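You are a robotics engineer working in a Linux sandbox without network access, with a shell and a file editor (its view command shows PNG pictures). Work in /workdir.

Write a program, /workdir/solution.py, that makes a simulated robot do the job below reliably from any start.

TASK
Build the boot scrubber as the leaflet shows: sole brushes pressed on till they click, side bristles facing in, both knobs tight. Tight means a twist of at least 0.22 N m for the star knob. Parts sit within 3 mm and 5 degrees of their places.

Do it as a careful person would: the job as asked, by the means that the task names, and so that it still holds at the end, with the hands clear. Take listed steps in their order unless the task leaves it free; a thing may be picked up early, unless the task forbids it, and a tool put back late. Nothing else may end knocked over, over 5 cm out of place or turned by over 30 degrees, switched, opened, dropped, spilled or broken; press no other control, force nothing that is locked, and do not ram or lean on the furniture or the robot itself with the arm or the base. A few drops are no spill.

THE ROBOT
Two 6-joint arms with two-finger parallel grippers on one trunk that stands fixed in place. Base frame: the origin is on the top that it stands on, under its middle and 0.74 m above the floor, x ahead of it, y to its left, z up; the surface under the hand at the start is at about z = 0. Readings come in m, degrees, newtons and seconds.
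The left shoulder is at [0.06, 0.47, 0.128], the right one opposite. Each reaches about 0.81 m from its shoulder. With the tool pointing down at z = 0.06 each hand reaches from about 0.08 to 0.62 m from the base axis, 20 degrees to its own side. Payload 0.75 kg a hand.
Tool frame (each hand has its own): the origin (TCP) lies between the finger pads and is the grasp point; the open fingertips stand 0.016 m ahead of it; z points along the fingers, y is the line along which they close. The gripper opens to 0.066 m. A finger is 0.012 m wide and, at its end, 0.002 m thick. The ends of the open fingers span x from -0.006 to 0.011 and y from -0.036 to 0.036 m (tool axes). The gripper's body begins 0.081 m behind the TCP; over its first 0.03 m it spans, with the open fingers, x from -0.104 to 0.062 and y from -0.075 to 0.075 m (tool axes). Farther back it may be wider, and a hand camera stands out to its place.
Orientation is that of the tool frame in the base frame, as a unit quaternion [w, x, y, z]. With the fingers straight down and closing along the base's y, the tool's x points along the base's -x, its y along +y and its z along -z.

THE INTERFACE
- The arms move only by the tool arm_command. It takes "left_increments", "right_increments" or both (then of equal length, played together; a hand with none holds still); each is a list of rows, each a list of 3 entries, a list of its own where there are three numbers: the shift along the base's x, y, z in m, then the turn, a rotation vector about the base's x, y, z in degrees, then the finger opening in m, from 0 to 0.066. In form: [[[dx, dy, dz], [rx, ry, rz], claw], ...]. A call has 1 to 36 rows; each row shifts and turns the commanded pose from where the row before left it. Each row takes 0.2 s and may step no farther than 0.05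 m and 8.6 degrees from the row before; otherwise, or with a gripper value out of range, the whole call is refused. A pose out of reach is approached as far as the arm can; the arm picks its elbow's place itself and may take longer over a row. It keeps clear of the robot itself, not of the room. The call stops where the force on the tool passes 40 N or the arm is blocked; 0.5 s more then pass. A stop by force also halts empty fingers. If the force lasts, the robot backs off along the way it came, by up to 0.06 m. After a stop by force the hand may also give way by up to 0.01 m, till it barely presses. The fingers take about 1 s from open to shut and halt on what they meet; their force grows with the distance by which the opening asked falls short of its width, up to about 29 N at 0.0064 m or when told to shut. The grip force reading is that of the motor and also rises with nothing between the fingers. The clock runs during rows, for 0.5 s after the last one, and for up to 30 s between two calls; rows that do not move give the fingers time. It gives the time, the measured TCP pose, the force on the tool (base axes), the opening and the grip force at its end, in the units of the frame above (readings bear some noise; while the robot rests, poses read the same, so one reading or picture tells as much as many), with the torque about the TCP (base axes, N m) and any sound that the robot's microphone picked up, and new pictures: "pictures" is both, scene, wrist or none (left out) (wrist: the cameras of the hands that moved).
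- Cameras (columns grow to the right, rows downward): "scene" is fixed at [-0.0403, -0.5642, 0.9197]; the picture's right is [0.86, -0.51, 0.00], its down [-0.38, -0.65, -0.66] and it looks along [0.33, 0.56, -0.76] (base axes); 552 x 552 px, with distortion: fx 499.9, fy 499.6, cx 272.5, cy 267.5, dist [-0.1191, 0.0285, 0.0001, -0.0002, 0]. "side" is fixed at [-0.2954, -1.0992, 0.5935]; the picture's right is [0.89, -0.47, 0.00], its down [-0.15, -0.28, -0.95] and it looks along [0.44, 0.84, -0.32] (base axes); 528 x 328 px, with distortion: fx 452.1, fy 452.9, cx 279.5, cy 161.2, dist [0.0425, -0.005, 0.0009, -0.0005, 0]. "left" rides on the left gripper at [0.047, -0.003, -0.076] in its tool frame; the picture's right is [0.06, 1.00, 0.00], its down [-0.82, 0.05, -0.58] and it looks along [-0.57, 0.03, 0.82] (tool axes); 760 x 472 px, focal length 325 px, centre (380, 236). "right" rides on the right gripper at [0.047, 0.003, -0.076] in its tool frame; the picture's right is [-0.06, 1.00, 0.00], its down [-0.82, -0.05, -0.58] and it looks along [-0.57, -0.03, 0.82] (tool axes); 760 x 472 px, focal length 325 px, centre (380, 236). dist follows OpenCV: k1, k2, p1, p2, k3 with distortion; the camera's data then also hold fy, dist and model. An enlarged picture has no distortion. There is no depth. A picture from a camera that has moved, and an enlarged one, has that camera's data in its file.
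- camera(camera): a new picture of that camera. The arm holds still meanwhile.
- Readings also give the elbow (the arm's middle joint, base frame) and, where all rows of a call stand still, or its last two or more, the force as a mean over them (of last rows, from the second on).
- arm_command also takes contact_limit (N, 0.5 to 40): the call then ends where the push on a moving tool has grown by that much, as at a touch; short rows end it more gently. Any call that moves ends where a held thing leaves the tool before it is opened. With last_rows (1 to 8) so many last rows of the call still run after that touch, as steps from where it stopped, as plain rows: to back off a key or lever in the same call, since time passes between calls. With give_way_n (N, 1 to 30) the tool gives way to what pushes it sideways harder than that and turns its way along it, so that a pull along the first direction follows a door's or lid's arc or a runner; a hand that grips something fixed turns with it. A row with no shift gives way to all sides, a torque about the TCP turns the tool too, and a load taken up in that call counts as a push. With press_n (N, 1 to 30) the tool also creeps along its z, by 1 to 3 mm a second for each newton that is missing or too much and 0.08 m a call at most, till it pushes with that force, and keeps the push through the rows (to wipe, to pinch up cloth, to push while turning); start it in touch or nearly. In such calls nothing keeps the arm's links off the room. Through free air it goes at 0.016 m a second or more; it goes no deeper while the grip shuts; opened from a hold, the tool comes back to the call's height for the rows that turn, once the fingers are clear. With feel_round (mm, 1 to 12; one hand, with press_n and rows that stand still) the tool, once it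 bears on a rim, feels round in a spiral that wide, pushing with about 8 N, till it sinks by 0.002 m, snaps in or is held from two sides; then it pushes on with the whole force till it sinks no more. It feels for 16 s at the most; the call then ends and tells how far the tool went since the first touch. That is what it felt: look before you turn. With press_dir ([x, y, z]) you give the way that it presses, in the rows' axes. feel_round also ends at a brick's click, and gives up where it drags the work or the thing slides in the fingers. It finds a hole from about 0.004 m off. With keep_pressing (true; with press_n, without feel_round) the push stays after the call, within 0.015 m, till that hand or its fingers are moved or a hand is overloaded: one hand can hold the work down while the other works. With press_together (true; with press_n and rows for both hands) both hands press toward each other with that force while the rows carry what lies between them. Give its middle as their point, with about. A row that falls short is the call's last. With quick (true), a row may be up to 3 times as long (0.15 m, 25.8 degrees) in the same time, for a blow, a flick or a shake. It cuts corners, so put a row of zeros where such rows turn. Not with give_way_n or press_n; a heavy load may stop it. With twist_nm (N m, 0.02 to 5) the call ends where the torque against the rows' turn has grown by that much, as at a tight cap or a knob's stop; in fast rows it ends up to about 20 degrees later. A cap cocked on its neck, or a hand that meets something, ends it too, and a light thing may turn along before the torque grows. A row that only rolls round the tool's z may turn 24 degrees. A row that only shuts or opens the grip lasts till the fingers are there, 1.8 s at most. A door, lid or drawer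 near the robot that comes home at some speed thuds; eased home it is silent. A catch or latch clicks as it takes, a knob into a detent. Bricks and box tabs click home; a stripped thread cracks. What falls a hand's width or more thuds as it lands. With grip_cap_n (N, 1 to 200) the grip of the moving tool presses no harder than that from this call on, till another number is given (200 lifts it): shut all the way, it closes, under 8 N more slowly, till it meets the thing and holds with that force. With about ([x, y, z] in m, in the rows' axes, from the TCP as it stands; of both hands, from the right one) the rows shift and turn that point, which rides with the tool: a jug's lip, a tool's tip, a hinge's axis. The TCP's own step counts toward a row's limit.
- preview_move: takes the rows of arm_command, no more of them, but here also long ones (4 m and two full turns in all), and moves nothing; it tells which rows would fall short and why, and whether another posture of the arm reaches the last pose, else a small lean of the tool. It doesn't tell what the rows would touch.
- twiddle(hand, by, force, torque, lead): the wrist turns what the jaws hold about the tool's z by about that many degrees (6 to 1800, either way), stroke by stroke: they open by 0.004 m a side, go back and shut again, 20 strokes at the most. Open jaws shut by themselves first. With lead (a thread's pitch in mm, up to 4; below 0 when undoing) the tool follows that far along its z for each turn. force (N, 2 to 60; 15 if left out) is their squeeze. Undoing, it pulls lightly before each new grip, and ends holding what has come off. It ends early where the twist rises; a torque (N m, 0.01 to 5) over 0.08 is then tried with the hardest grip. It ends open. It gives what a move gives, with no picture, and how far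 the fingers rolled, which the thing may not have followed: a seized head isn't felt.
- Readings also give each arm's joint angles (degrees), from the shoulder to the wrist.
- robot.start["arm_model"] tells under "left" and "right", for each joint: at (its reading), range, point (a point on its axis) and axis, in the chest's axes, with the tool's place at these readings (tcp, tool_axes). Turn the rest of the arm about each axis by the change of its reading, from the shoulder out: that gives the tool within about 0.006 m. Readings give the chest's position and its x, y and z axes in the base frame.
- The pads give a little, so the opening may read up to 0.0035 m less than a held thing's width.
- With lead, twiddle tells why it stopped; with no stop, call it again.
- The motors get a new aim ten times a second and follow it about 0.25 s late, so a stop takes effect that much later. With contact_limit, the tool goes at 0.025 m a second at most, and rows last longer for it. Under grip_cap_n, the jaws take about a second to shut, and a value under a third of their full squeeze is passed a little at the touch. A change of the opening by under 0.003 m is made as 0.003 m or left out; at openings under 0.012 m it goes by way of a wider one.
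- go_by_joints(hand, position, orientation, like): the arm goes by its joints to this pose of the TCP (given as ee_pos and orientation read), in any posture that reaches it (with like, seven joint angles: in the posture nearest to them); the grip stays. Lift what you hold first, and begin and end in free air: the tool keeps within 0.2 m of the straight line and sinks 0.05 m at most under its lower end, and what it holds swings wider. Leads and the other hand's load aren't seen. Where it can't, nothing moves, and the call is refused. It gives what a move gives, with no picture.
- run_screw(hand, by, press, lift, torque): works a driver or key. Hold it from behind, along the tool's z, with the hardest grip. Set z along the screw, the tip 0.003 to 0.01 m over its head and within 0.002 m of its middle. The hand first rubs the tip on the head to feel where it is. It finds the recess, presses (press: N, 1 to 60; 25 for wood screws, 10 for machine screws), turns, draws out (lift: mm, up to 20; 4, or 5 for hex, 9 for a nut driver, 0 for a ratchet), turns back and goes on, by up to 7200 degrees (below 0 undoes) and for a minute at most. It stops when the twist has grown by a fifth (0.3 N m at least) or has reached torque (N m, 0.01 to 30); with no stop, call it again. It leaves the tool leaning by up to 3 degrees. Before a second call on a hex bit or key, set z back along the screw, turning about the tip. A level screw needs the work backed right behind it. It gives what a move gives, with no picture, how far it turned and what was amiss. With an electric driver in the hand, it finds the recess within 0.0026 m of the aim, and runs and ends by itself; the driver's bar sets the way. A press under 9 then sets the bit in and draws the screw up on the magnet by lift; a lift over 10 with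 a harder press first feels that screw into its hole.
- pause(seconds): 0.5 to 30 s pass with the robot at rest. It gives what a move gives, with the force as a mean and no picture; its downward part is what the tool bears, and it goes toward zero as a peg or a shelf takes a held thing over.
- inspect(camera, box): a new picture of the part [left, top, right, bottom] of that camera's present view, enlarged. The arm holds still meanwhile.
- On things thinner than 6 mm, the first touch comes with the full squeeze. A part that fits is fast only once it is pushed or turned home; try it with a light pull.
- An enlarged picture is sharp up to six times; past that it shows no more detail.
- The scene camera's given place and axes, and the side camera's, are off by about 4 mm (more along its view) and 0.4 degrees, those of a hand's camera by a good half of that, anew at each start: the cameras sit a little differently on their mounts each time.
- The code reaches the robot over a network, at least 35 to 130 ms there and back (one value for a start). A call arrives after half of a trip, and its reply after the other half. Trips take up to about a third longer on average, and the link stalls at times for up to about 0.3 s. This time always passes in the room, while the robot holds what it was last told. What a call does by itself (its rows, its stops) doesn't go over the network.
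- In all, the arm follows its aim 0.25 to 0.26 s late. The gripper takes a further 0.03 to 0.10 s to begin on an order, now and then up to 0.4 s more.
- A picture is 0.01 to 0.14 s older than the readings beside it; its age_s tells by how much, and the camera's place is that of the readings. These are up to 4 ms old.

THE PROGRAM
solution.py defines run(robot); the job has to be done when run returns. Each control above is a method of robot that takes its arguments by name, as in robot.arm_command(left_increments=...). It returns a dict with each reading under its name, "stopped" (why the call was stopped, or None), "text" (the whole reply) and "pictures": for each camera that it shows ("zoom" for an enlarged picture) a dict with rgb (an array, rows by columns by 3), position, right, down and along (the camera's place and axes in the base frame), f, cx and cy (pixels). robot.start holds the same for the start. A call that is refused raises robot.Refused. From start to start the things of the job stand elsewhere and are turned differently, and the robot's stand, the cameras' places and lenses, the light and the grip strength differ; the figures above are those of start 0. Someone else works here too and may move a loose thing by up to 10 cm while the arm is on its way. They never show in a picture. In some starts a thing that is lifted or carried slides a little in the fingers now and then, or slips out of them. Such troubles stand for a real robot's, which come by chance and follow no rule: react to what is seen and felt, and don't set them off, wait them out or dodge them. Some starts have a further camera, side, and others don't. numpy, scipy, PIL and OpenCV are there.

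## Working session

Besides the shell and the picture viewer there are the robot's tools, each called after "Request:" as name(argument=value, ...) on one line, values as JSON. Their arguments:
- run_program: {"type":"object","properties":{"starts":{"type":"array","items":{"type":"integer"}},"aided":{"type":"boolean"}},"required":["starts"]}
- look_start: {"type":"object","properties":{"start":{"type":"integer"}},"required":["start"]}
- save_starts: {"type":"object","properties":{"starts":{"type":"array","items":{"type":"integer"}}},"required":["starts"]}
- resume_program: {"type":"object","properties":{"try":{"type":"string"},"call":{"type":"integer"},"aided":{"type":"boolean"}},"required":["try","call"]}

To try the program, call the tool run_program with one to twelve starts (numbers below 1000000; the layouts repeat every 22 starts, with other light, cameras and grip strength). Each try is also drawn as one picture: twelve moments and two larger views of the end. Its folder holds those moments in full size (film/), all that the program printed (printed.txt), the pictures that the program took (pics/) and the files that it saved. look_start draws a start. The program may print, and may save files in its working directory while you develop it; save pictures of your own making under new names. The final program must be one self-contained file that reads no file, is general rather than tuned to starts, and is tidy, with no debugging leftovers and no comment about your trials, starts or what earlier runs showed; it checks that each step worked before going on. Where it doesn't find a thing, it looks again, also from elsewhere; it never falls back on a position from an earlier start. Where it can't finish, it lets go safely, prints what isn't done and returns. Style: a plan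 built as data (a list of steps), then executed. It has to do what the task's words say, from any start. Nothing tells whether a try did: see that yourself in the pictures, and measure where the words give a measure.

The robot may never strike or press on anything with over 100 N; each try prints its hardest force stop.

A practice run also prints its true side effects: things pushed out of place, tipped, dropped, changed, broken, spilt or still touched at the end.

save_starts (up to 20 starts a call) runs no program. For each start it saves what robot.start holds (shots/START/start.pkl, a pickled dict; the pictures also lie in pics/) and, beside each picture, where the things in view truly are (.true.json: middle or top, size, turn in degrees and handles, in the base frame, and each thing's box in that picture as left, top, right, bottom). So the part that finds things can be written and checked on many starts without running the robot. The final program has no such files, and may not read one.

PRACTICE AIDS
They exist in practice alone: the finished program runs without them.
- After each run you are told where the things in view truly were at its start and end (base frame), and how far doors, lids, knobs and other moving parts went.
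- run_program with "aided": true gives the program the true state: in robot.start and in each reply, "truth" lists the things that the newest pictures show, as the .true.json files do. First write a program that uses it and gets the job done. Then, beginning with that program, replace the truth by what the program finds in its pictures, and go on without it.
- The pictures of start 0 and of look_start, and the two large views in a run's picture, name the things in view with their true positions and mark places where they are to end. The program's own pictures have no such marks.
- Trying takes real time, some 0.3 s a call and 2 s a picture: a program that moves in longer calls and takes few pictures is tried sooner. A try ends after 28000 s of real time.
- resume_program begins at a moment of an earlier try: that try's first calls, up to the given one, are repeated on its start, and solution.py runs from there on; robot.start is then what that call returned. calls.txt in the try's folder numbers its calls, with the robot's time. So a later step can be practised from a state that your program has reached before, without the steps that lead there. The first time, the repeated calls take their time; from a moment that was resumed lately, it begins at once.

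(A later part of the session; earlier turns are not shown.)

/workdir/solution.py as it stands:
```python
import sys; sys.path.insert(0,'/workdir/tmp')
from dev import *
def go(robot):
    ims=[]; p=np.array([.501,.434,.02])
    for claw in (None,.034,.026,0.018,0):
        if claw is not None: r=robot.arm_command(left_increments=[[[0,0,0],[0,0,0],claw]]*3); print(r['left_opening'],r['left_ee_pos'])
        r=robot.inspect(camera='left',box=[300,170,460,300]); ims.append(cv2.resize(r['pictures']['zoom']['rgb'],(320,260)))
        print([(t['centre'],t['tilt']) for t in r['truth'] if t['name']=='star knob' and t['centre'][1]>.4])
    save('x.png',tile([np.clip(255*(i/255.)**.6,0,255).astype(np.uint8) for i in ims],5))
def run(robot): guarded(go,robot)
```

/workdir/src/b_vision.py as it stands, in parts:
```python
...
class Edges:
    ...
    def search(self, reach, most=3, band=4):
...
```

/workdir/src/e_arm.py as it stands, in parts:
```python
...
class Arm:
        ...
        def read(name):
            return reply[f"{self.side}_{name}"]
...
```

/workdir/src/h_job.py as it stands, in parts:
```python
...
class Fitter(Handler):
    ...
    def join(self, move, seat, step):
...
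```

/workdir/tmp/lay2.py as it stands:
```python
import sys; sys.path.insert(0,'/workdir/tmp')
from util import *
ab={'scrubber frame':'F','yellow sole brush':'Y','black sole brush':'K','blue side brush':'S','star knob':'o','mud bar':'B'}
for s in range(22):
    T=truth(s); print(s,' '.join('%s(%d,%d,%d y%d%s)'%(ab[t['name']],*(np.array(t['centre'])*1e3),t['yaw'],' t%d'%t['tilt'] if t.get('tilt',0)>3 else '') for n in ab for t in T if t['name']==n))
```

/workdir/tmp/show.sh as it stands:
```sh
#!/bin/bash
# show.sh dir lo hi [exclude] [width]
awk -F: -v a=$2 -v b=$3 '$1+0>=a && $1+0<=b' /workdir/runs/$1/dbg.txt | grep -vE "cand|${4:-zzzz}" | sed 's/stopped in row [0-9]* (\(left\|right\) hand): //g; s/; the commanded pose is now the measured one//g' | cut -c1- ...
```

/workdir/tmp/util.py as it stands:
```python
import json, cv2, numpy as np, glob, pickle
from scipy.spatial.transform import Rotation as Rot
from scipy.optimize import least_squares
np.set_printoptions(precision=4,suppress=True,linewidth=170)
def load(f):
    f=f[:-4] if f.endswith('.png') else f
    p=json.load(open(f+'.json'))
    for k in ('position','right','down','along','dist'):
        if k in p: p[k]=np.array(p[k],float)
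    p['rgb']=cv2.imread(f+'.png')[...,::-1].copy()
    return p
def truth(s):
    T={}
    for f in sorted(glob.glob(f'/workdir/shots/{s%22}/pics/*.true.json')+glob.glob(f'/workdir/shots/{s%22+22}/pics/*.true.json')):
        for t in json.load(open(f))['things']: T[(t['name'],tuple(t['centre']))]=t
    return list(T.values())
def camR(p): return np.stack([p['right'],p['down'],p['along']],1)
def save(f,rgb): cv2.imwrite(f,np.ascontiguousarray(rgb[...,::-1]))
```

```bash
cd /workdir; cat src/b_vision.py
```

```text
# ---------------------------------------------------------------- shapes

GREEN, WOOD, YELLOW, BLUE, BLACK, STEEL, SHINE, HOLE, GLOSS, PLASTIC = range(10)
NOTHING = -1
FUZZY = 0.5 * MM


class Solid:
    """A convex prism or stump between two level outlines, given in mm; ragged is how far its edges stray."""

    def __init__(self, foot, top, zs, paint, smooth=False, ragged=0.2):
        n = len(foot)
        foot, top = (np.c_[outline, np.full(n, z)] * MM for outline, z in zip((foot, top), zs))
        sides = unit(np.cross(np.roll(foot, -1, 0) - foot, top - foot))
        self.normals = np.vstack([sides, -Z, Z])
        self.levels = np.r_[(sides * foot).sum(1), -foot[0, 2], top[0, 2]]
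        self.corners, self.paint, self.ragged = np.vstack([foot, top]), paint, ragged * MM
        self.edges, self.quads = [], []
        for i in range(1, n - 1, 2):
            fan = [0, i, i + 1, (i + 2) % n]
            self.quads += [(foot[fan], -Z), (top[fan], Z)]
        for i in range(n):
            j = (i + 1) % n
            self.quads.append((np.array([foot[i], foot[j], top[j], top[i]]), sides[i]))
            self.edges += [(foot[i], foot[j], i, n, True), (top[i], top[j], i, n + 1, True),
                           (foot[j], top[j], i, j, not smooth)]

    def gap(self, points):
        """About how far each point lies outside; below zero inside."""
        return (points @ self.normals.T - self.levels).max(-1)

    def entry(self, eye, rays):
        """How far along each ray the solid is entered, infinite where it is missed."""
        rate = rays @ self.normals.T
        reach = (self.levels - self.normals @ eye) / np.where(np.abs(rate) < 1e-12, 1e-12, rate)
        near, far = np.where(rate < 0, reach, -np.inf).max(1), np.where(rate >= 0, reach, np.inf).min(1)
        return np.where((near < far) & (near > 0), near, np.inf)


def oblong(xs, ys):
    (x0, x1), (y0, y1) = sorted(xs), sorted(ys)
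    return [(x0, y0), (x1, y0), (x1, y1), (x0, y1)]


def block(xs, ys, zs, paint=NOTHING, top=None, **more):
    return Solid(oblong(xs, ys), oblong(*(top or (xs, ys))), zs, paint, **more)


def rod(x, y, radius, zs, paint=NOTHING, taper=1.0, sides=12, **more):
    angles = np.arange(sides) * 2 * np.pi / sides
    ring = np.c_[np.cos(angles), np.sin(angles)] * radius * 2 / (1 + np.cos(np.pi / sides))
    return Solid(ring + (x, y), ring * taper + (x, y), zs, paint, smooth=True, **more)


class Shape:
    """Solids that make up one thing."""

    def __init__(self, solids, spacing=3.0):
        self.solids, self.spacing = solids, spacing * MM
        self.corners = np.vstack([s.corners for s in solids])
        self.box = self.corners.min(0), self.corners.max(0)
        self.middle, self.radius = (self.box[0] + self.box[1]) / 2, np.linalg.norm(self.box[1] - self.box[0]) / 2 + MM

    def paint_at(self, points):
        paint = np.full(len(points), NOTHING)
        for solid in self.solids:
            paint[solid.gap(points) <= 0] = solid.paint
        return paint

    def outline(self):
        """Points along the outer edges, each with its step, its two faces' normals, sharpness, paint and raggedness."""
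        rows = []
        for solid in self.solids:
            for a, b, left, right, sharp in solid.edges:
                count = max(1, int(np.linalg.norm(b - a) / self.spacing))
                rows += [np.r_[a + share * (b - a), (b - a) / count, solid.normals[left], solid.normals[right],
                               sharp, solid.paint, solid.ragged] for share in (np.arange(count) + 0.5) / count]
        rows = np.array(rows)
        points, left, right, paint = rows[:, :3], rows[:, 6:9], rows[:, 9:12], rows[:, 13]
        on_left, on_right, beyond = (self.paint_at(points + 0.1 * MM * unit(way))
                                     for way in (left - right, right - left, left + right))
        flush = ((on_left == paint) | (on_right == paint)) & (beyond == NOTHING)
        rows = rows[~flush & ((on_left == NOTHING) | (on_right == NOTHING))]
        return (*np.split(rows[:, :12], 4, axis=1), rows[:, 12] > 0, rows[:, 13].astype(int), rows[:, 14])

    def skin(self):
        """Points spread over the outer faces, each with its outward normal times its area, and its paint."""
        quads = [(quad, normal, np.linalg.norm(np.cross(quad[2] - quad[0], quad[3] - quad[1])) / 2, solid.paint)
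                 for solid in self.solids for quad, normal in solid.quads]
        spacing, rows = np.sqrt(sum(quad[2] for quad in quads) / 260), []
        for (a, b, c, d), normal, area, paint in quads:
            across, up = (max(1, round(np.linalg.norm(v) / spacing)) for v in (b - a, d - a))
            rows += [np.r_[(1 - v) * (a + u * (b - a)) + v * (d + u * (c - d)), normal * area / across / up, paint]
                     for u in (np.arange(across) + 0.5) / across for v in (np.arange(up) + 0.5) / up]
        rows = np.array(rows)
        rows = rows[self.paint_at(rows[:, :3] + 0.3 * MM * unit(rows[:, 3:6])) == NOTHING]
        return rows[:, :3], rows[:, 3:6], rows[:, 6].astype(int)

    def probes(self):
        """Points all over the faces, edges included, to try for collisions."""
        points = []
        for (a, b, c, d), _ in (quad for solid in self.solids for quad in solid.quads):
            u, v = np.meshgrid(*(np.linspace(0, 1, int(np.linalg.norm(side) / (3 * self.spacing)) + 2) for side in (b - a, d - a)))
            u, v = u.reshape(-1, 1), v.reshape(-1, 1)
            points.append((1 - v) * (a + u * (b - a)) + v * (d + u * (c - d)))
        return np.unique(np.vstack(points).round(4), axis=0)

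    def gap(self, place, points, far=0.03):
        """About the least distance of these points from the shape at this pose, far at the most."""
        local = carry(inv(place), points)
        local = local[((local > self.box[0] - far) & (local < self.box[1] + far)).all(1)]
        return min(far, *(solid.gap(local).min() for solid in self.solids)) if len(local) else far


def cast(things, eye, rays):
    """Depth and paint of the first of the (shape, pose) pairs that each ray meets."""
    depth, paint = np.full(len(rays), np.inf), np.full(len(rays), NOTHING)
    for shape, place in things:
        own_eye, own_rays = carry(inv(place), eye), rays @ place[:3, :3]
        near = np.flatnonzero(np.linalg.norm(np.cross(unit(own_rays), shape.middle - own_eye), axis=1) < shape.radius)
        for solid in shape.solids if len(near) else ():
            hit = solid.entry(own_eye, own_rays[near])
            paint[near[hit < depth[near]]] = solid.paint
            depth[near] = np.minimum(depth[near], hit)
    return depth, paint


# ---------------------------------------------------------------- pictures

def ramp(value, low, high):
    return np.clip((value - low) / (high - low), 0, 1)


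def table_colour(rgb):
    """The colour of the bare table top: the commonest bright, nearly grey one."""
    pixels = cv2.blur(rgb, (5, 5))[::4, ::4].reshape(-1, 3).astype(np.float32) + 4
    red, blue = np.log(pixels[:, 0] / pixels[:, 1]), np.log(pixels[:, 2] / pixels[:, 1])
    grey = pixels[(np.abs(red + 0.08) < 0.14) & (np.abs(blue + 0.08) < 0.1) & (pixels[:, 1] > 60)]
    if len(grey) < 100:
        return np.array([140.0, 153.0, 140.0])
    return np.median(grey[grey[:, 1] >= np.percentile(grey[:, 1], 40)], axis=0)


class View:
    """A picture with its camera's pose, and for each pixel how well it suits each paint."""

    def __init__(self, picture, camera, white, slack):
        self.camera, self.rgb, self.slack = camera, picture["rgb"], slack
        self.f, self.centre = picture["f"], np.array([picture["cx"], picture["cy"]]) - 0.5
        self.size = np.array(self.rgb.shape[1::-1])
        self.blind = np.zeros(self.rgb.shape[:2], np.float32)
        light = (self.rgb.astype(np.float32) + 4) / np.float32(white)
        self.tone = cv2.GaussianBlur(light, (0, 0), 0.7)
        red, green, blue = cv2.split(np.log(cv2.GaussianBlur(light, (0, 0), 1.0)))
        a, b = red - green, blue - green
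        hue, strength = np.degrees(np.arctan2(-b, a)) % 360, np.hypot(a, b)

        def hued(low, high, least):
            return ramp(hue, low - 4, low + 4) * ramp(hue, high + 4, high - 4) * ramp(strength, least / 2, least * 1.5)

        black = ramp(green, -0.6, -0.85) * ramp(a - b + 0.42 * (green + 0.85), 0.04, -0.04) * ramp(strength, 0.46, 0.32)
        yellow = hued(70, 98, 0.32) * (1 - black)
        wood = ramp(a - b, 0.08, 0.18) * ramp(a, -0.02, 0.03) * (1 - yellow) * (1 - black)
        steel = ramp(a - b, 0.2, 0.08) * ramp(strength, 0.36, 0.2) * ramp(green, -1.5, -1.0)
        shine = ramp(b - a, 0.02, 0.08) * ramp(strength, 0.3, 0.2) * ramp(green, -0.8, -0.5)
        sheen = ramp(b - a, 0.04, 0.1) * ramp(strength, 0.3, 0.2) * ramp(green, -0.15, -0.35)
        dent = cv2.morphologyEx(green, cv2.MORPH_BLACKHAT, np.ones((int(0.07 * self.f) | 1,) * 2))
        self.paints = [hued(130, 188, 0.2), wood, yellow, hued(212, 275, 0.36), black, steel, shine,
                       ramp(dent, 0.25, 0.55), np.minimum(steel + wood, 1), np.maximum(black, sheen)]

    def without(self, things, margin=4):
        """The same view, blind where these things are."""
        other, step = copy.copy(self), 4
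        columns, rows = (np.arange(step / 2 - 0.5, size, step) for size in self.size)
        rays = self.rays(np.stack(np.meshgrid(columns, rows), -1)).reshape(-1, 3)
        hit = np.isfinite(cast(things, self.camera[:3, 3], rays)[0]).reshape(len(rows), -1)
        hit = cv2.resize(np.float32(hit), tuple(self.size.tolist()), interpolation=cv2.INTER_NEAREST)
        other.blind = np.maximum(self.blind, cv2.dilate(hit, np.ones((2 * margin + 1,) * 2)))
        return other

    def seen_from(self, camera, slack=None):
        other = copy.copy(self)
        other.camera, other.slack = camera, slack or self.slack
        return other

    def project(self, points, camera=None):
        local = carry(inv(self.camera if camera is None else camera), points)
        return self.f * local[..., :2] / np.maximum(local[..., 2:], 1e-3) + self.centre

    def rays(self, pixels):
        flat = (np.asarray(pixels, float) - self.centre) / self.f
        return np.concatenate([flat, np.ones(flat.shape[:-1] + (1,))], -1) @ self.camera[:3, :3].T

    def on_level(self, pixels, height):
        rays, eye = self.rays(pixels), self.camera[:3, 3]
        return eye + rays * (height - eye[2]) / np.minimum(rays[..., 2:], -1e-3)

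    def shows(self, pixels):
        inside = ((pixels > 2) & (pixels < self.size - 3)).all(-1)
        return inside & (pick(self.blind, pixels) < 0.5)


def pick(image, pixels, border=cv2.BORDER_REPLICATE):
    """The image's values at these pixels."""
    flat = np.asarray(pixels, np.float32).reshape(-1, 2)
    padded = np.vstack([flat, np.zeros((-len(flat) % 512 + 512, 2), np.float32)]).reshape(-1, 512, 2)
    values = cv2.remap(image, padded, None, cv2.INTER_LINEAR, borderMode=border)
    return values.reshape((-1,) + image.shape[2:])[:len(flat)].reshape(pixels.shape[:-1] + image.shape[2:])


# ---------------------------------------------------------------- fitting shapes to pictures

class Edges:
    """The edges of a shape that a view should show, each with the likeliest edges found across it."""

    def __init__(self, view, shape, place, others=(), reach=8):
        self.view, eye = view, view.camera[:3, 3]
        points, steps, left, right, sharp, paint, ragged = shape.outline
        to_eye = carry(inv(place), eye) - points
        sees_left, sees_right = (left * to_eye).sum(1) > 0, (right * to_eye).sum(1) > 0
        depth, pixels = (carry(place, points) - eye) @ view.camera[:3, 2], view.project(carry(place, points))
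        along = view.project(carry(place, points + steps)) - pixels
        outward = view.project(carry(place, points + 0.5 * MM * unit(left + right))) - pixels
        normals = unit(along) @ [[0, 1], [-1, 0]]
        normals *= np.sign((outward * normals).sum(1))[:, None]
        index = np.flatnonzero(((sees_left ^ sees_right) | (sees_left & sees_right & sharp)) & (depth > 0.01) &
                               view.shows(pixels + 3 * normals) & view.shows(pixels - 3 * normals))
        rays = view.rays(np.vstack([pixels[index] + side * normals[index] for side in (0, -1, 1)]))
        sight, seen = (v.reshape(3, -1) for v in cast([(shape, place), *others], eye, rays))
        keep = (sight[0] > depth[index] - 0.5 * MM) & (seen[1] == paint[index])
        keep &= (ragged[index] < FUZZY) | (seen[1] != seen[2])
        self.index, self.inner, self.outer = index[keep], seen[1][keep], seen[2][keep]
        self.points, self.pixels, self.normals = points[self.index], pixels[self.index], normals[self.index]
        self.fuzzy = (ragged[self.index] >= FUZZY) & (self.inner != BLACK)
        self.ragged = (ragged * view.f / depth)[self.index]
        self.share = np.minimum(1.0, np.linalg.norm(along[self.index], axis=1) / 6)
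        self.search(reach)

    def search(self, reach, most=3, band=4):
        view, count = self.view, len(self.index)
        self.found, self.score = np.zeros((count, most)), np.zeros((count, most))
        if not count:
            return
        places = np.arange(-reach - band, reach + band + 1)
        lines = self.pixels[:, None] + places[:, None] * self.normals[:, None]
        side = (self.normals @ [[0, 1], [-1, 0]])[:, None]
        tone = sum(pick(view.tone, lines + k * side) for k in (-2, -1, 0, 1, 2)) / 5
        suits = np.zeros(lines.shape[:2])
        for paint in np.unique(self.inner):
            own = self.inner == paint
            suits[own] = sum(pick(view.paints[paint], lines[own] + k * side[own]) for k in (-3, 0, 3)) / 3
        fading = np.maximum(-np.gradient(cv2.GaussianBlur(suits, (7, 1), 1.5), axis=1), 0)
        slope = np.where(self.fuzzy[:, None], fading, np.linalg.norm(np.gradient(tone, axis=1), axis=2))
        contrast = slope / np.where(self.fuzzy[:, None], 1.0, tone.mean(2) + 0.25)
        total, k = np.cumsum(suits, axis=1), np.arange(band + 1, len(places) - band)
        inside, outside = (total[:, k - 2] - total[:, k - band - 1]) / (band - 1), (total[:, k + band] - total[:, k + 1]) / (band - 1)
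        alike = (self.inner == self.outer)[:, None]
        gate = np.where(alike, 0.5 * np.minimum(inside, outside), np.maximum(inside - outside, 0.25 * inside))
        peak = (slope[:, k] >= slope[:, k - 1]) & (slope[:, k] > slope[:, k + 1])
        score = peak * gate * ramp(contrast[:, k], 0.015, 0.09) * view.shows(lines[:, k])
        bend = slope[:, k - 1] - 2 * slope[:, k] + slope[:, k + 1]
        exact = places[k] + (slope[:, k - 1] - slope[:, k + 1]) / (2 * np.minimum(bend, -1e-9)) * peak
        best = np.argsort(-score, axis=1)[:, :most]
        self.found, self.score = np.take_along_axis(exact, best, 1), np.take_along_axis(score, best, 1)

    def moved(self, place, camera=None):
        """How far each edge point has moved across its edge, in pixels, with the thing and camera at these poses."""
        return ((self.view.project(carry(place, self.points), camera) - self.pixels) * self.normals).sum(1)

    def slopes(self, place, camera):
        """How those distances grow with small steps of the thing (six columns) and of the camera (six more)."""
        points = carry(place, self.points)
        local = carry(inv(camera), points)
        flat = (self.normals * local[:, :2]).sum(1) / local[:, 2]
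        way = (np.c_[self.normals, -flat] * self.view.f / local[:, 2:]) @ camera[:3, :3].T
        return np.c_[way, np.cross(points - place[:3, 3], way), -way, -np.cross(points - camera[:3, 3], way)]

    def pull(self, moved, blur):
        """Each point's distance from the edge that it probably belongs to, its weight, and how well it matches."""
        spread = np.hypot(blur, self.ragged)[:, None]
        gap = self.found - moved[:, None]
        like = self.score * np.exp(-0.5 * (gap / spread) ** 2)
        match = like.sum(1)
        return (like * gap).sum(1) / (match + 1e-9), self.share * match / (match + 0.1) / spread[:, 0] ** 2, match


class Fit:
    """The pose of a shape that best suits some views, each of whose cameras may be off by its slack.

    doubt: how far the guess may be off, in mm and degrees, along the given axes; reaches: how far to look for edges, in mm.
    """

    def __init__(self, shape, guess, views, doubt, others=(), reaches=(10, 5, 2.5, 1.2), axes=np.eye(4)):
        self.place, self.cameras = guess, [v.camera for v in views]
        firmness = np.diag(np.concatenate([spread(*doubt)] + [spread(*v.slack) for v in views]) ** -2)
        both = np.kron(np.eye(2), axes[:3, :3])
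        firmness[:6, :6] = both @ firmness[:6, :6] @ both.T
        for reach in reaches:
            spans = [int(np.clip(reach * MM * v.f / np.linalg.norm(c[:3, 3] - guess[:3, 3]), 3, 40))
                     for v, c in zip(views, self.cameras)]
            self.edges = [Edges(v.seen_from(c), shape, self.place, others, span) for v, c, span in zip(views, self.cameras, spans)]
            for blur in np.geomspace(0.5, 0.125, 5):
                away = np.concatenate([offset(self.place, guess)] + [offset(c, v.camera) for c, v in zip(self.cameras, views)])
                normal, drive, matches = firmness.copy(), -firmness @ away, []
                for k, (edges, camera) in enumerate(zip(self.edges, self.cameras)):
                    gap, weight, match = edges.pull(edges.moved(self.place, camera), max(blur * spans[k], 0.6))
                    weight = weight * np.where((edges.inner == edges.outer) & (reach > 6), 0.1, 1.0)
                    slopes, own = edges.slopes(self.place, camera), np.r_[0:6, 6 * k + 6:6 * k + 12]
                    normal[np.ix_(own, own)] += slopes.T @ (weight[:, None] * slopes)
                    drive[own] += slopes.T @ (weight * gap)
                    matches.append(ramp(match, 0.03, 0.4))
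                step = np.linalg.solve(normal, drive).reshape(-1, 6)
                self.place = nudged(self.place, step[0])
                self.cameras = [nudged(c, s) for c, s in zip(self.cameras, step[1:])]
        self.covariance = np.linalg.inv(normal)[:6, :6]
        shares = [e.share * (e.inner != e.outer) for e in self.edges]
        self.qualities = [share @ match / (share.sum() + 5) for share, match in zip(shares, matches)]
        self.quality = np.concatenate(shares) @ np.concatenate(matches) / (np.concatenate(shares).sum() + 5)


def spread(mm, degrees):
    """Six standard deviations from one or three in mm and one or three in degrees."""
    return np.r_[np.broadcast_to(mm, 3) * MM, np.radians(np.broadcast_to(degrees, 3))]


def cover(shape, poses, spots, views, halo=None):
    """For each pose shifted by each spot, the area that the views show in the shape's own paints, less that in others.

    With a halo (a distance), a paint counts for less where there is more of it around.
    """
    scores, (points, areas, paints) = np.zeros((len(poses), len(spots))), shape.skin
    for view in views:
        to_eye = view.camera[:3, 3] - spots - poses[0][:3, 3]
        local_spots, proofs = np.float32(carry(inv(view.camera), spots)), {}
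        for paint in set(paints):
            most = {WOOD: 1 if halo else 0.1, STEEL: 0.1, GLOSS: 0, HOLE: 0, SHINE: 3}.get(paint, 1)
            proof = np.minimum((4 if paint == SHINE else 2) * view.paints[paint] - 1, most)
            if halo and most > 0.1:
                width = int(2 * halo * view.f / np.linalg.norm(to_eye, axis=1).mean()) * 2 + 1
                proof -= 0.9 * cv2.blur(view.paints[paint] * (1 - view.blind), (width, width)) * view.paints[paint]
            proofs[paint] = proof * (1 - view.blind)
        for k, place in enumerate(poses):
            facing = unit(to_eye) @ (areas @ place[:3, :3].T).T
            for paint, proof in proofs.items():
                own = (paints == paint) & (facing.max(0) > 0)
                local = local_spots[:, None] + np.float32(carry(place, points[own]) @ view.camera[:3, :3])
                pixels = view.f * local[..., :2] / np.maximum(local[..., 2:], 1e-3) + np.float32(view.centre)
                scores[k] += (pick(proof, pixels, cv2.BORDER_CONSTANT) * np.maximum(facing[:, own], 0)).sum(1)
    return scores


def grid(xs, ys, step):
    x, y = np.meshgrid(*(np.arange(low, high + step / 2, step) for low, high in (xs, ys)))
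    return np.c_[x.ravel(), y.ravel(), np.zeros(x.size)]


def sharpen(shape, place, views, step, halo=None):
    """The pose nearby, on the same level, that covers the shape's paints best."""
    for size, degrees in ((step / 2, 4.0), (step / 5, 1.5)):
        poses = [nudged(place, np.radians([0, 0, 0, 0, 0, k * degrees])) for k in range(-2, 3)]
        spots = grid((-2 * size, 2 * size), (-2 * size, 2 * size), size)
        scores = cover(shape, poses, spots, views, halo) * (1 - 0.002 * np.linalg.norm(spots, axis=1) / size)
        k, i = np.unravel_index(scores.argmax(), scores.shape)
        place = pose(spots[i]) @ poses[k]
    return place


def agreement(shape, place, views, paint, others=()):
    """Of the shape's area in this paint: the share that the views bear out, and the share that they can see."""
    points, areas, paints = shape.skin
    points, areas = carry(place, points[paints == paint]), areas[paints == paint] @ place[:3, :3].T
    right = seen = whole = 0.0
    for view in views:
        eye, pixels = view.camera[:3, 3], view.project(points)
        facing = np.maximum((areas * unit(eye - points)).sum(1), 0) * (cast([(shape, place)], eye, points - eye)[0] > 0.995)
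        shown = facing * view.shows(pixels) * (cast(others, eye, points - eye)[0] > 1)
        right, seen, whole = right + shown @ pick(view.paints[paint], pixels), seen + shown.sum(), max(whole, facing.sum())
    return right / (seen + 1e-9), seen / (whole + 1e-9)
```

```bash
cd /workdir; cp -r src tmp/src_033; cat > tmp/build.py <<'E'
import glob,re,subprocess,sys
head='''"""Builds the boot scrubber.

The frame and the parts are found by fitting their shapes to the cameras' pictures; the arms are calibrated on the frame.
PLAN, at the end, lists the steps. Each step fetches a part, turns it over if need be, joins it and checks the result.
"""
'''
text=head+''.join(open(f).read() for f in sorted(glob.glob('/workdir/src/*.py')))
lines=[l for l in text.split('\n') if not l.rstrip().endswith('#D')]
out='\n'.join(lines)
open(sys.argv[1] if len(sys.argv)>1 else '/workdir/solution.py','w').write(out)
compile(out,'solution','exec')
for w in ('note\(','keep\(','snap\(','sys\.','fmt\(','e6\(','\.force','open\('):
    for i,l in enumerate(lines):
        if re.search(r'(?<![a-z_])'+w,l): print('LEFT',i+1,l)
print(len(lines),'lines; longest',max(map(len,lines)), sum(len(l)>140 for l in lines))
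E
python tmp/build.py tmp/built.py; python -m pyflakes tmp/built.py 2>&1 | head; which ruff flake8 pylint; grep -n "stir" -r tmp/*.py | head; ls runs/032_start33; cat runs/032_start33/printed.txt | tail -12
```

```text
1766 lines; longest 148 2
python3.13: No module named pyflakes
calls.txt
dbg.txt
film
film.png
log.pkl
pics
printed.txt
s373_hover.jpg
s386_hover.jpg
s399_hover.jpg
s412_hover.jpg
s425_hover.jpg
s438_hover.jpg
s451_hover.jpg
s464_hover.jpg
s478_hover.jpg
s492_hover.jpg
s506_hover.jpg
s520_hover.jpg
s534_hover.jpg
s548_hover.jpg
s562_hover.jpg
s576_hover.jpg
s590_hover.jpg
s604_hover.jpg
s618_hover.jpg
s632_hover.jpg
s646_hover.jpg
seeks.pkl
solution.py/workdir/tmp/build.py:13: SyntaxWarning: invalid escape sequence '\('
  for w in ('note\(','keep\(','snap\(','sys\.','fmt\(','e6\(','\.force','open\('):
/workdir/tmp/build.py:13: SyntaxWarning: invalid escape sequence '\('
  for w in ('note\(','keep\(','snap\(','sys\.','fmt\(','e6\(','\.force','open\('):
/workdir/tmp/build.py:13: SyntaxWarning: invalid escape sequence '\('
  for w in ('note\(','keep\(','snap\(','sys\.','fmt\(','e6\(','\.force','open\('):
/workdir/tmp/build.py:13: SyntaxWarning: invalid escape sequence '\.'
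  for w in ('note\(','keep\(','snap\(','sys\.','fmt\(','e6\(','\.force','open\('):
/workdir/tmp/build.py:13: SyntaxWarning: invalid escape sequence '\('
  for w in ('note\(','keep\(','snap\(','sys\.','fmt\(','e6\(','\.force','open\('):
/workdir/tmp/build.py:13: SyntaxWarning: invalid escape sequence '\('
  for w in ('note\(','keep\(','snap\(','sys\.','fmt\(','e6\(','\.force','open\('):
/workdir/tmp/build.py:13: SyntaxWarning: invalid escape sequence '\.'
  for w in ('note\(','keep\(','snap\(','sys\.','fmt\(','e6\(','\.force','open\('):
/workdir/tmp/build.py:13: SyntaxWarning: invalid escape sequence '\('
  for w in ('note\(','keep\(','snap\(','sys\.','fmt\(','e6\(','\.force','open\('):
which: no ruff in (/usr/local/sbin:/usr/local/bin:/usr/sbin:/usr/bin:/sbin:/bin)
which: no flake8 in (/usr/local/sbin:/usr/local/bin:/usr/sbin:/usr/bin:/sbin:/bin)
which: no pylint in (/usr/local/sbin:/usr/local/bin:/usr/sbin:/usr/bin:/sbin:/bin)
```

```bash
cd /workdir; cat runs/032_start33/solution.py 2>/dev/null | head -50; python tmp/lay2.py
```

```text
import sys; sys.path.insert(0,'/workdir/tmp')
from dev import *
def stir(arm,tool,meet,radius,yaw,n=34):
    way=[]
    for k in range(n):
        a=2*np.pi*k/8; g=min(1,(k+1)/4,(n-1-k)/3)
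        way.append(arm.linkage.joints(nudged(tool,np.r_[g*radius*MM*np.cos(a),g*radius*MM*np.sin(a),(meet+2-9*k/n)*MM,0,0,g*np.radians(yaw)*np.sin(2*np.pi*k/5.5)]),arm.joints))
    arm.follow(way,free=False)
def go(robot):
    b,m=restore(Fitter,robot,'030_start33',367); move=b.last_move; arm=move.arm; seat=m['seat']; bar=arm.load[0]
    for radius,yaw in ((0,0),(2,0),(2,1.0)):
      for err in ((0,0,0),(2,0,0),(-2,0,0),(0,0,1.3),(0,0,-1.3),(0,1.5,0),(0,-1.5,0)):
        tool=b.line_up(move,seat,.06); hold=arm.load[1]; F=b.frame.place
        tool=nudged(tool,np.r_[F[:3,:3]@[err[0]*MM,err[1]*MM,0],0,0,np.radians(err[2])])
        arm.close_in(tool,-Z,34.5+np.array([18,10,4]))
        if radius: stir(arm,tool,34.5,radius,yaw)
        arm.close_in(tool,-Z,(27,),free=False)
        fit=Fit(BAR.shape,arm.tool@hold,[b.hand_view(arm)],((1,.5,1),(.5,5,.5)),b.shapes(),axes=arm.tool)
        e=e6(inv(arm.tool)@fit.place,hold); was=b.frame.place; b.check_frame()
        note('RESULT',radius,yaw,err,'h %.1f pivot %.1f q %.2f'%(b.height(arm,tool),e[4],fit.quality),'frame',e6(b.frame.place,was)[[0,1,5]],'tilt',np.degrees(np.arccos(-arm.tool[2,2])))
        arm.load=bar,inv(arm.tool)@fit.place
        arm.go(raised(arm.tool,.025),.008)
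def run(robot): guarded(go,robot)
0 F(295,108,61 y-92) Y(364,505,17 y84 t92) K(284,353,31 y-94) K(288,417,31 y-94) S(326,-104,32 y-91 t5) S(194,-197,33 y106) o(276,293,23 y-114) o(548,401,15 y140) B(443,147,38 y-89)
1 F(310,108,61 y-86) Y(288,285,31 y-90) K(234,342,25 y-85 t92) K(290,430,25 y-103 t92) S(307,-105,33 y-88) S(213,-187,32 y91 t6) o(613,391,15 y-70) o(265,513,15 y86) B(477,151,38 y-85)
2 F(318,105,61 y-92) Y(250,276,31 y-90) K(524,440,17 y87 t92) K(231,363,25 y122 t92) S(186,-106,33 y-83) S(197,-193,33 y-83) o(299,507,15 y-51) o(410,301,23 y-153) B(469,143,38 y-88)
3 F(279,106,61 y-88) Y(317,287,31 y-92) K(326,371,25 y-113 t92) K(361,497,21 y89 t92) S(338,-109,33 y-78) S(356,-195,33 y-78) o(506,386,16 y-92 t65) o(474,335,23 y-16) B(466,134,38 y-74)
4 F(271,124,61 y-90) Y(290,291,31 y-90) K(241,366,25 y-91 t92) K(288,501,21 y108 t92) S(316,-100,33 y-83) S(326,-187,33 y-83) o(546,396,15 y73) o(450,496,15 y-155) B(441,79,38 y-83)
5 F(280,112,61 y-89) Y(290,291,31 y-90) K(290,355,31 y-90) K(276,447,24 y103 t86) S(266,-102,33 y-100) S(251,-189,33 y-100) o(404,413,23 y113) o(499,492,15 y-62) B(478,145,38 y-93)
6 F(254,112,61 y-19) Y(246,300,31 y-93) K(249,364,31 y-93) K(294,479,22 y87 t93) S(421,-107,32 y86 t6) S(307,-187,33 y-99) o(560,380,15 y-39) o(462,216,15 y74) B(483,63,38 y-93)
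7 F(216,93,61 y180) Y(492,344,17 y177 t92) K(472,492,17 y105 t92) K(244,386,25 y73 t92) S(292,-100,33 y58) S(232,-186,33 y-111) o(360,347,23 y-72) o(293,285,23 y-149) B(433,9,38 y-79)
8 F(302,108,61 y-89) Y(471,411,21 y0 t102) K(332,299,25 y104 t92) K(289,487,21 y118 t89) S(407,-126,33 y-91) S(309,-216,32 y87 t6) o(412,525,15 y75) o(477,170,15 y-102) B(477,44,38 y-105)
9 F(213,99,61 y-9) Y(290,291,31 y-90) K(290,355,31 y-90) K(338,478,22 y64 t92) S(368,-80,33 y-98) S(219,-198,33 y64) o(183,489,15 y16) o(494,307,15 y131) B(452,75,38 y-60)
10 F(276,116,61 y-93) Y(290,291,31 y-90) K(290,355,31 y-90) K(314,480,22 y62 t89) S(447,-144,25 y-25) S(172,-158,32 y122 t6) o(502,379,15 y-153 t180) o(421,512,15 y67) B(481,74,38 y-88)
11 F(278,113,61 y-96) Y(300,336,25 y-86 t92) K(256,450,25 y152 t92) K(487,483,24 y50 t97) S(399,-145,30 y102 t4) S(171,-175,33 y85) o(447,250,15 y-168) o(456,404,23 y-173) B(443,99,38 y-98)
12 F(213,124,61 y4) Y(181,287,25 y-88 t92) K(362,503,17 y84 t92) K(297,351,25 y-172 t92) S(296,-94,33 y-87) S(300,-182,33 y-87) o(417,210,15 y-43) o(512,359,15 y170) B(417,74,38 y-88)
13 F(241,103,61 y-178) Y(272,264,31 y-89) K(351,328,25 y81 t92) K(280,487,17 y-63 t92) S(345,-88,33 y-88) S(319,-196,33 y-90) o(512,342,15 y9) o(397,406,23 y-7) B(441,121,38 y-87)
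14 F(324,114,61 y-90) Y(295,312,31 y-78) K(351,389,25 y96 t92) K(298,484,23 y94 t97) S(157,-129,33 y56) S(346,-205,32 y116 t6) o(483,422,15 y-1) o(471,337,15 y-58) B(473,95,38 y-87)
15 F(269,97,61 y0) Y(513,424,17 y-31 t92) K(288,494,17 y-113 t92) K(255,389,31 y-87) S(394,-90,33 y-89) S(395,-178,33 y-89) o(199,322,23 y-144) o(490,284,15 y-69) B(451,108,38 y-78)
16 F(273,129,61 y-178) Y(287,358,25 y-34 t92) K(520,489,17 y-87 t92) K(441,375,25 y-90 t92) S(332,-69,33 y-91) S(141,-93,32 y77 t6) o(427,309,23 y-113) o(493,311,15 y169) B(472,53,38 y-71)
17 F(271,109,61 y90) Y(308,511,17 y101 t92) K(326,334,25 y113 t92) K(295,410,31 y-85) S(459,-119,25 y159) S(257,-203,33 y-77) o(501,429,15 y92 t180) o(493,287,15 y88) B(448,128,38 y-90)
18 F(231,118,61 y-3) Y(260,276,31 y-88) K(179,328,25 y-91 t92) K(390,336,25 y-171 t92) S(184,-65,33 y90) S(467,-216,25 y90) o(201,492,15 y-60) o(437,491,15 y-124) B(424,12,38 y-105)
19 F(260,136,61 y-178) Y(518,495,17 y96 t92) K(290,355,31 y-90) K(269,446,23 y91 t109) S(408,-143,25 y-19) S(204,-173,33 y-59) o(468,255,15 y77) o(538,343,15 y-55) B(448,97,38 y-75)
20 F(292,118,61 y-90) Y(268,291,31 y-86) K(263,355,31 y-86) K(278,485,21 y94 t93) S(295,-146,33 y154) S(126,-196,32 y-74 t6) o(471,465,15 y-83 t180) o(465,213,15 y-1) B(453,68,38 y-100)
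21 F(246,139,61 y-175) Y(442,487,22 y108 t92) K(290,355,31 y-90) K(302,517,17 y106 t92) S(280,-76,33 y-76) S(302,-162,33 y-76) o(523,440,15 y54) o(488,289,15 y-147) B(444,106,38 y-92)
```

```bash
cd /workdir; sed -i 's/for w in (.*):/for w in r"note\\( keep\\( snap\\( sys\\. fmt\\( e6\\( \\.force open\\(".split():/' tmp/build.py; python tmp/build.py tmp/built.py; tmp/show.sh 030_start33 365 520 "frame|measure|in step|route|over|slid (6|8)" 150 | head -60
```

```text
1766 lines; longest 148 2
365:752 at grip [-0.82 -1.65 1.08 7.70 0.16 5.39] [0.50 -0.70 0.80]
366:753 shut 0.0043 0.005 [-0.80 0.80 6.20] [-1.36 -0.29 -1.33 -0.08 0.61 -0.15]
367:756 lifted 0.0043 [-0.80 0.50 -3.20]
367:756 KEPT 3 seat step
377:769 lower 27.5 [0.05 0.71 29.2 -0.05 -0.08 0.18] [0.10 3.40 2.80] 0.0043
382:790 slid 12 1.3 [0.25 3.29 17.6 -0.22 -0.00 -0.03] [0.10 1.90 7.80] 0.0043
383:793 eased [-0.13 3.29 17.6 -0.06 -0.02 -0.02] [0.60 -0.80 4.90]
395:807 lower 27.5 [-0.20 -0.88 29.3 -0.32 -0.05 -0.02] [0.20 1.00 2.70] 0.0043
400:828 slid 12 1.3 [0.40 -0.13 17.3 -0.01 -0.02 -0.12] [0.10 0.20 11.6] 0.0043
401:830 eased [0.02 0.48 17.3 -0.01 -0.03 0.04] [-0.10 -0.70 0.60]
413:844 lower 27.5 [-0.08 -0.90 29.4 -0.16 0.01 -0.22] [0.90 0.70 2.40] 0.0043
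418:866 slid 12 1.3 [0.66 0.14 16.3 1.42 -0.42 -0.11] [-0.90 0.70 12.2] 0.0043
419:868 eased [0.26 0.40 16.3 1.45 -0.11 -0.06] [0.40 -0.10 8.20]
431:882 lower 27.5 [0.18 -0.35 29.7 -0.20 -0.07 -0.07] [-0.30 1.20 2.70] 0.0043
436:903 slid 12 1.3 [0.36 0.62 15.7 0.09 -0.49 -0.40] [-1.50 1.00 12.9] 0.0043
437:906 eased [0.17 1.17 15.6 0.27 -0.23 -0.15] [0.00 2.70 1.40]
449:919 lower 27.5 [-0.54 -0.22 27.3 0.14 0.19 -0.09] [0.90 0.40 -0.10] 0.0043
454:940 slid 12 1.3 [-0.13 0.98 16.9 0.34 -0.08 -0.61] [-0.50 3.20 11.6] 0.0043
455:943 eased [-1.24 1.07 16.9 0.36 0.29 -0.15] [-0.10 2.60 2.30]
456:945 SETBACK the mud bar wouldn't go on
457:946 noway left [76.0 31.5 78.4 -10.5 103.7 -18.1] None
457:946 KEPT q
460:954 KEPT 3 step
463:954 seek mud bar None
465:954 seek mud bar None
479:981 seek mud bar None
493:1008 seek mud bar None
493:1008 SETBACK the mud bar wasn't found
493:1008 KEPT 3 step
496:1008 seek mud bar None
498:1008 seek mud bar None
512:1036 seek mud bar None
```

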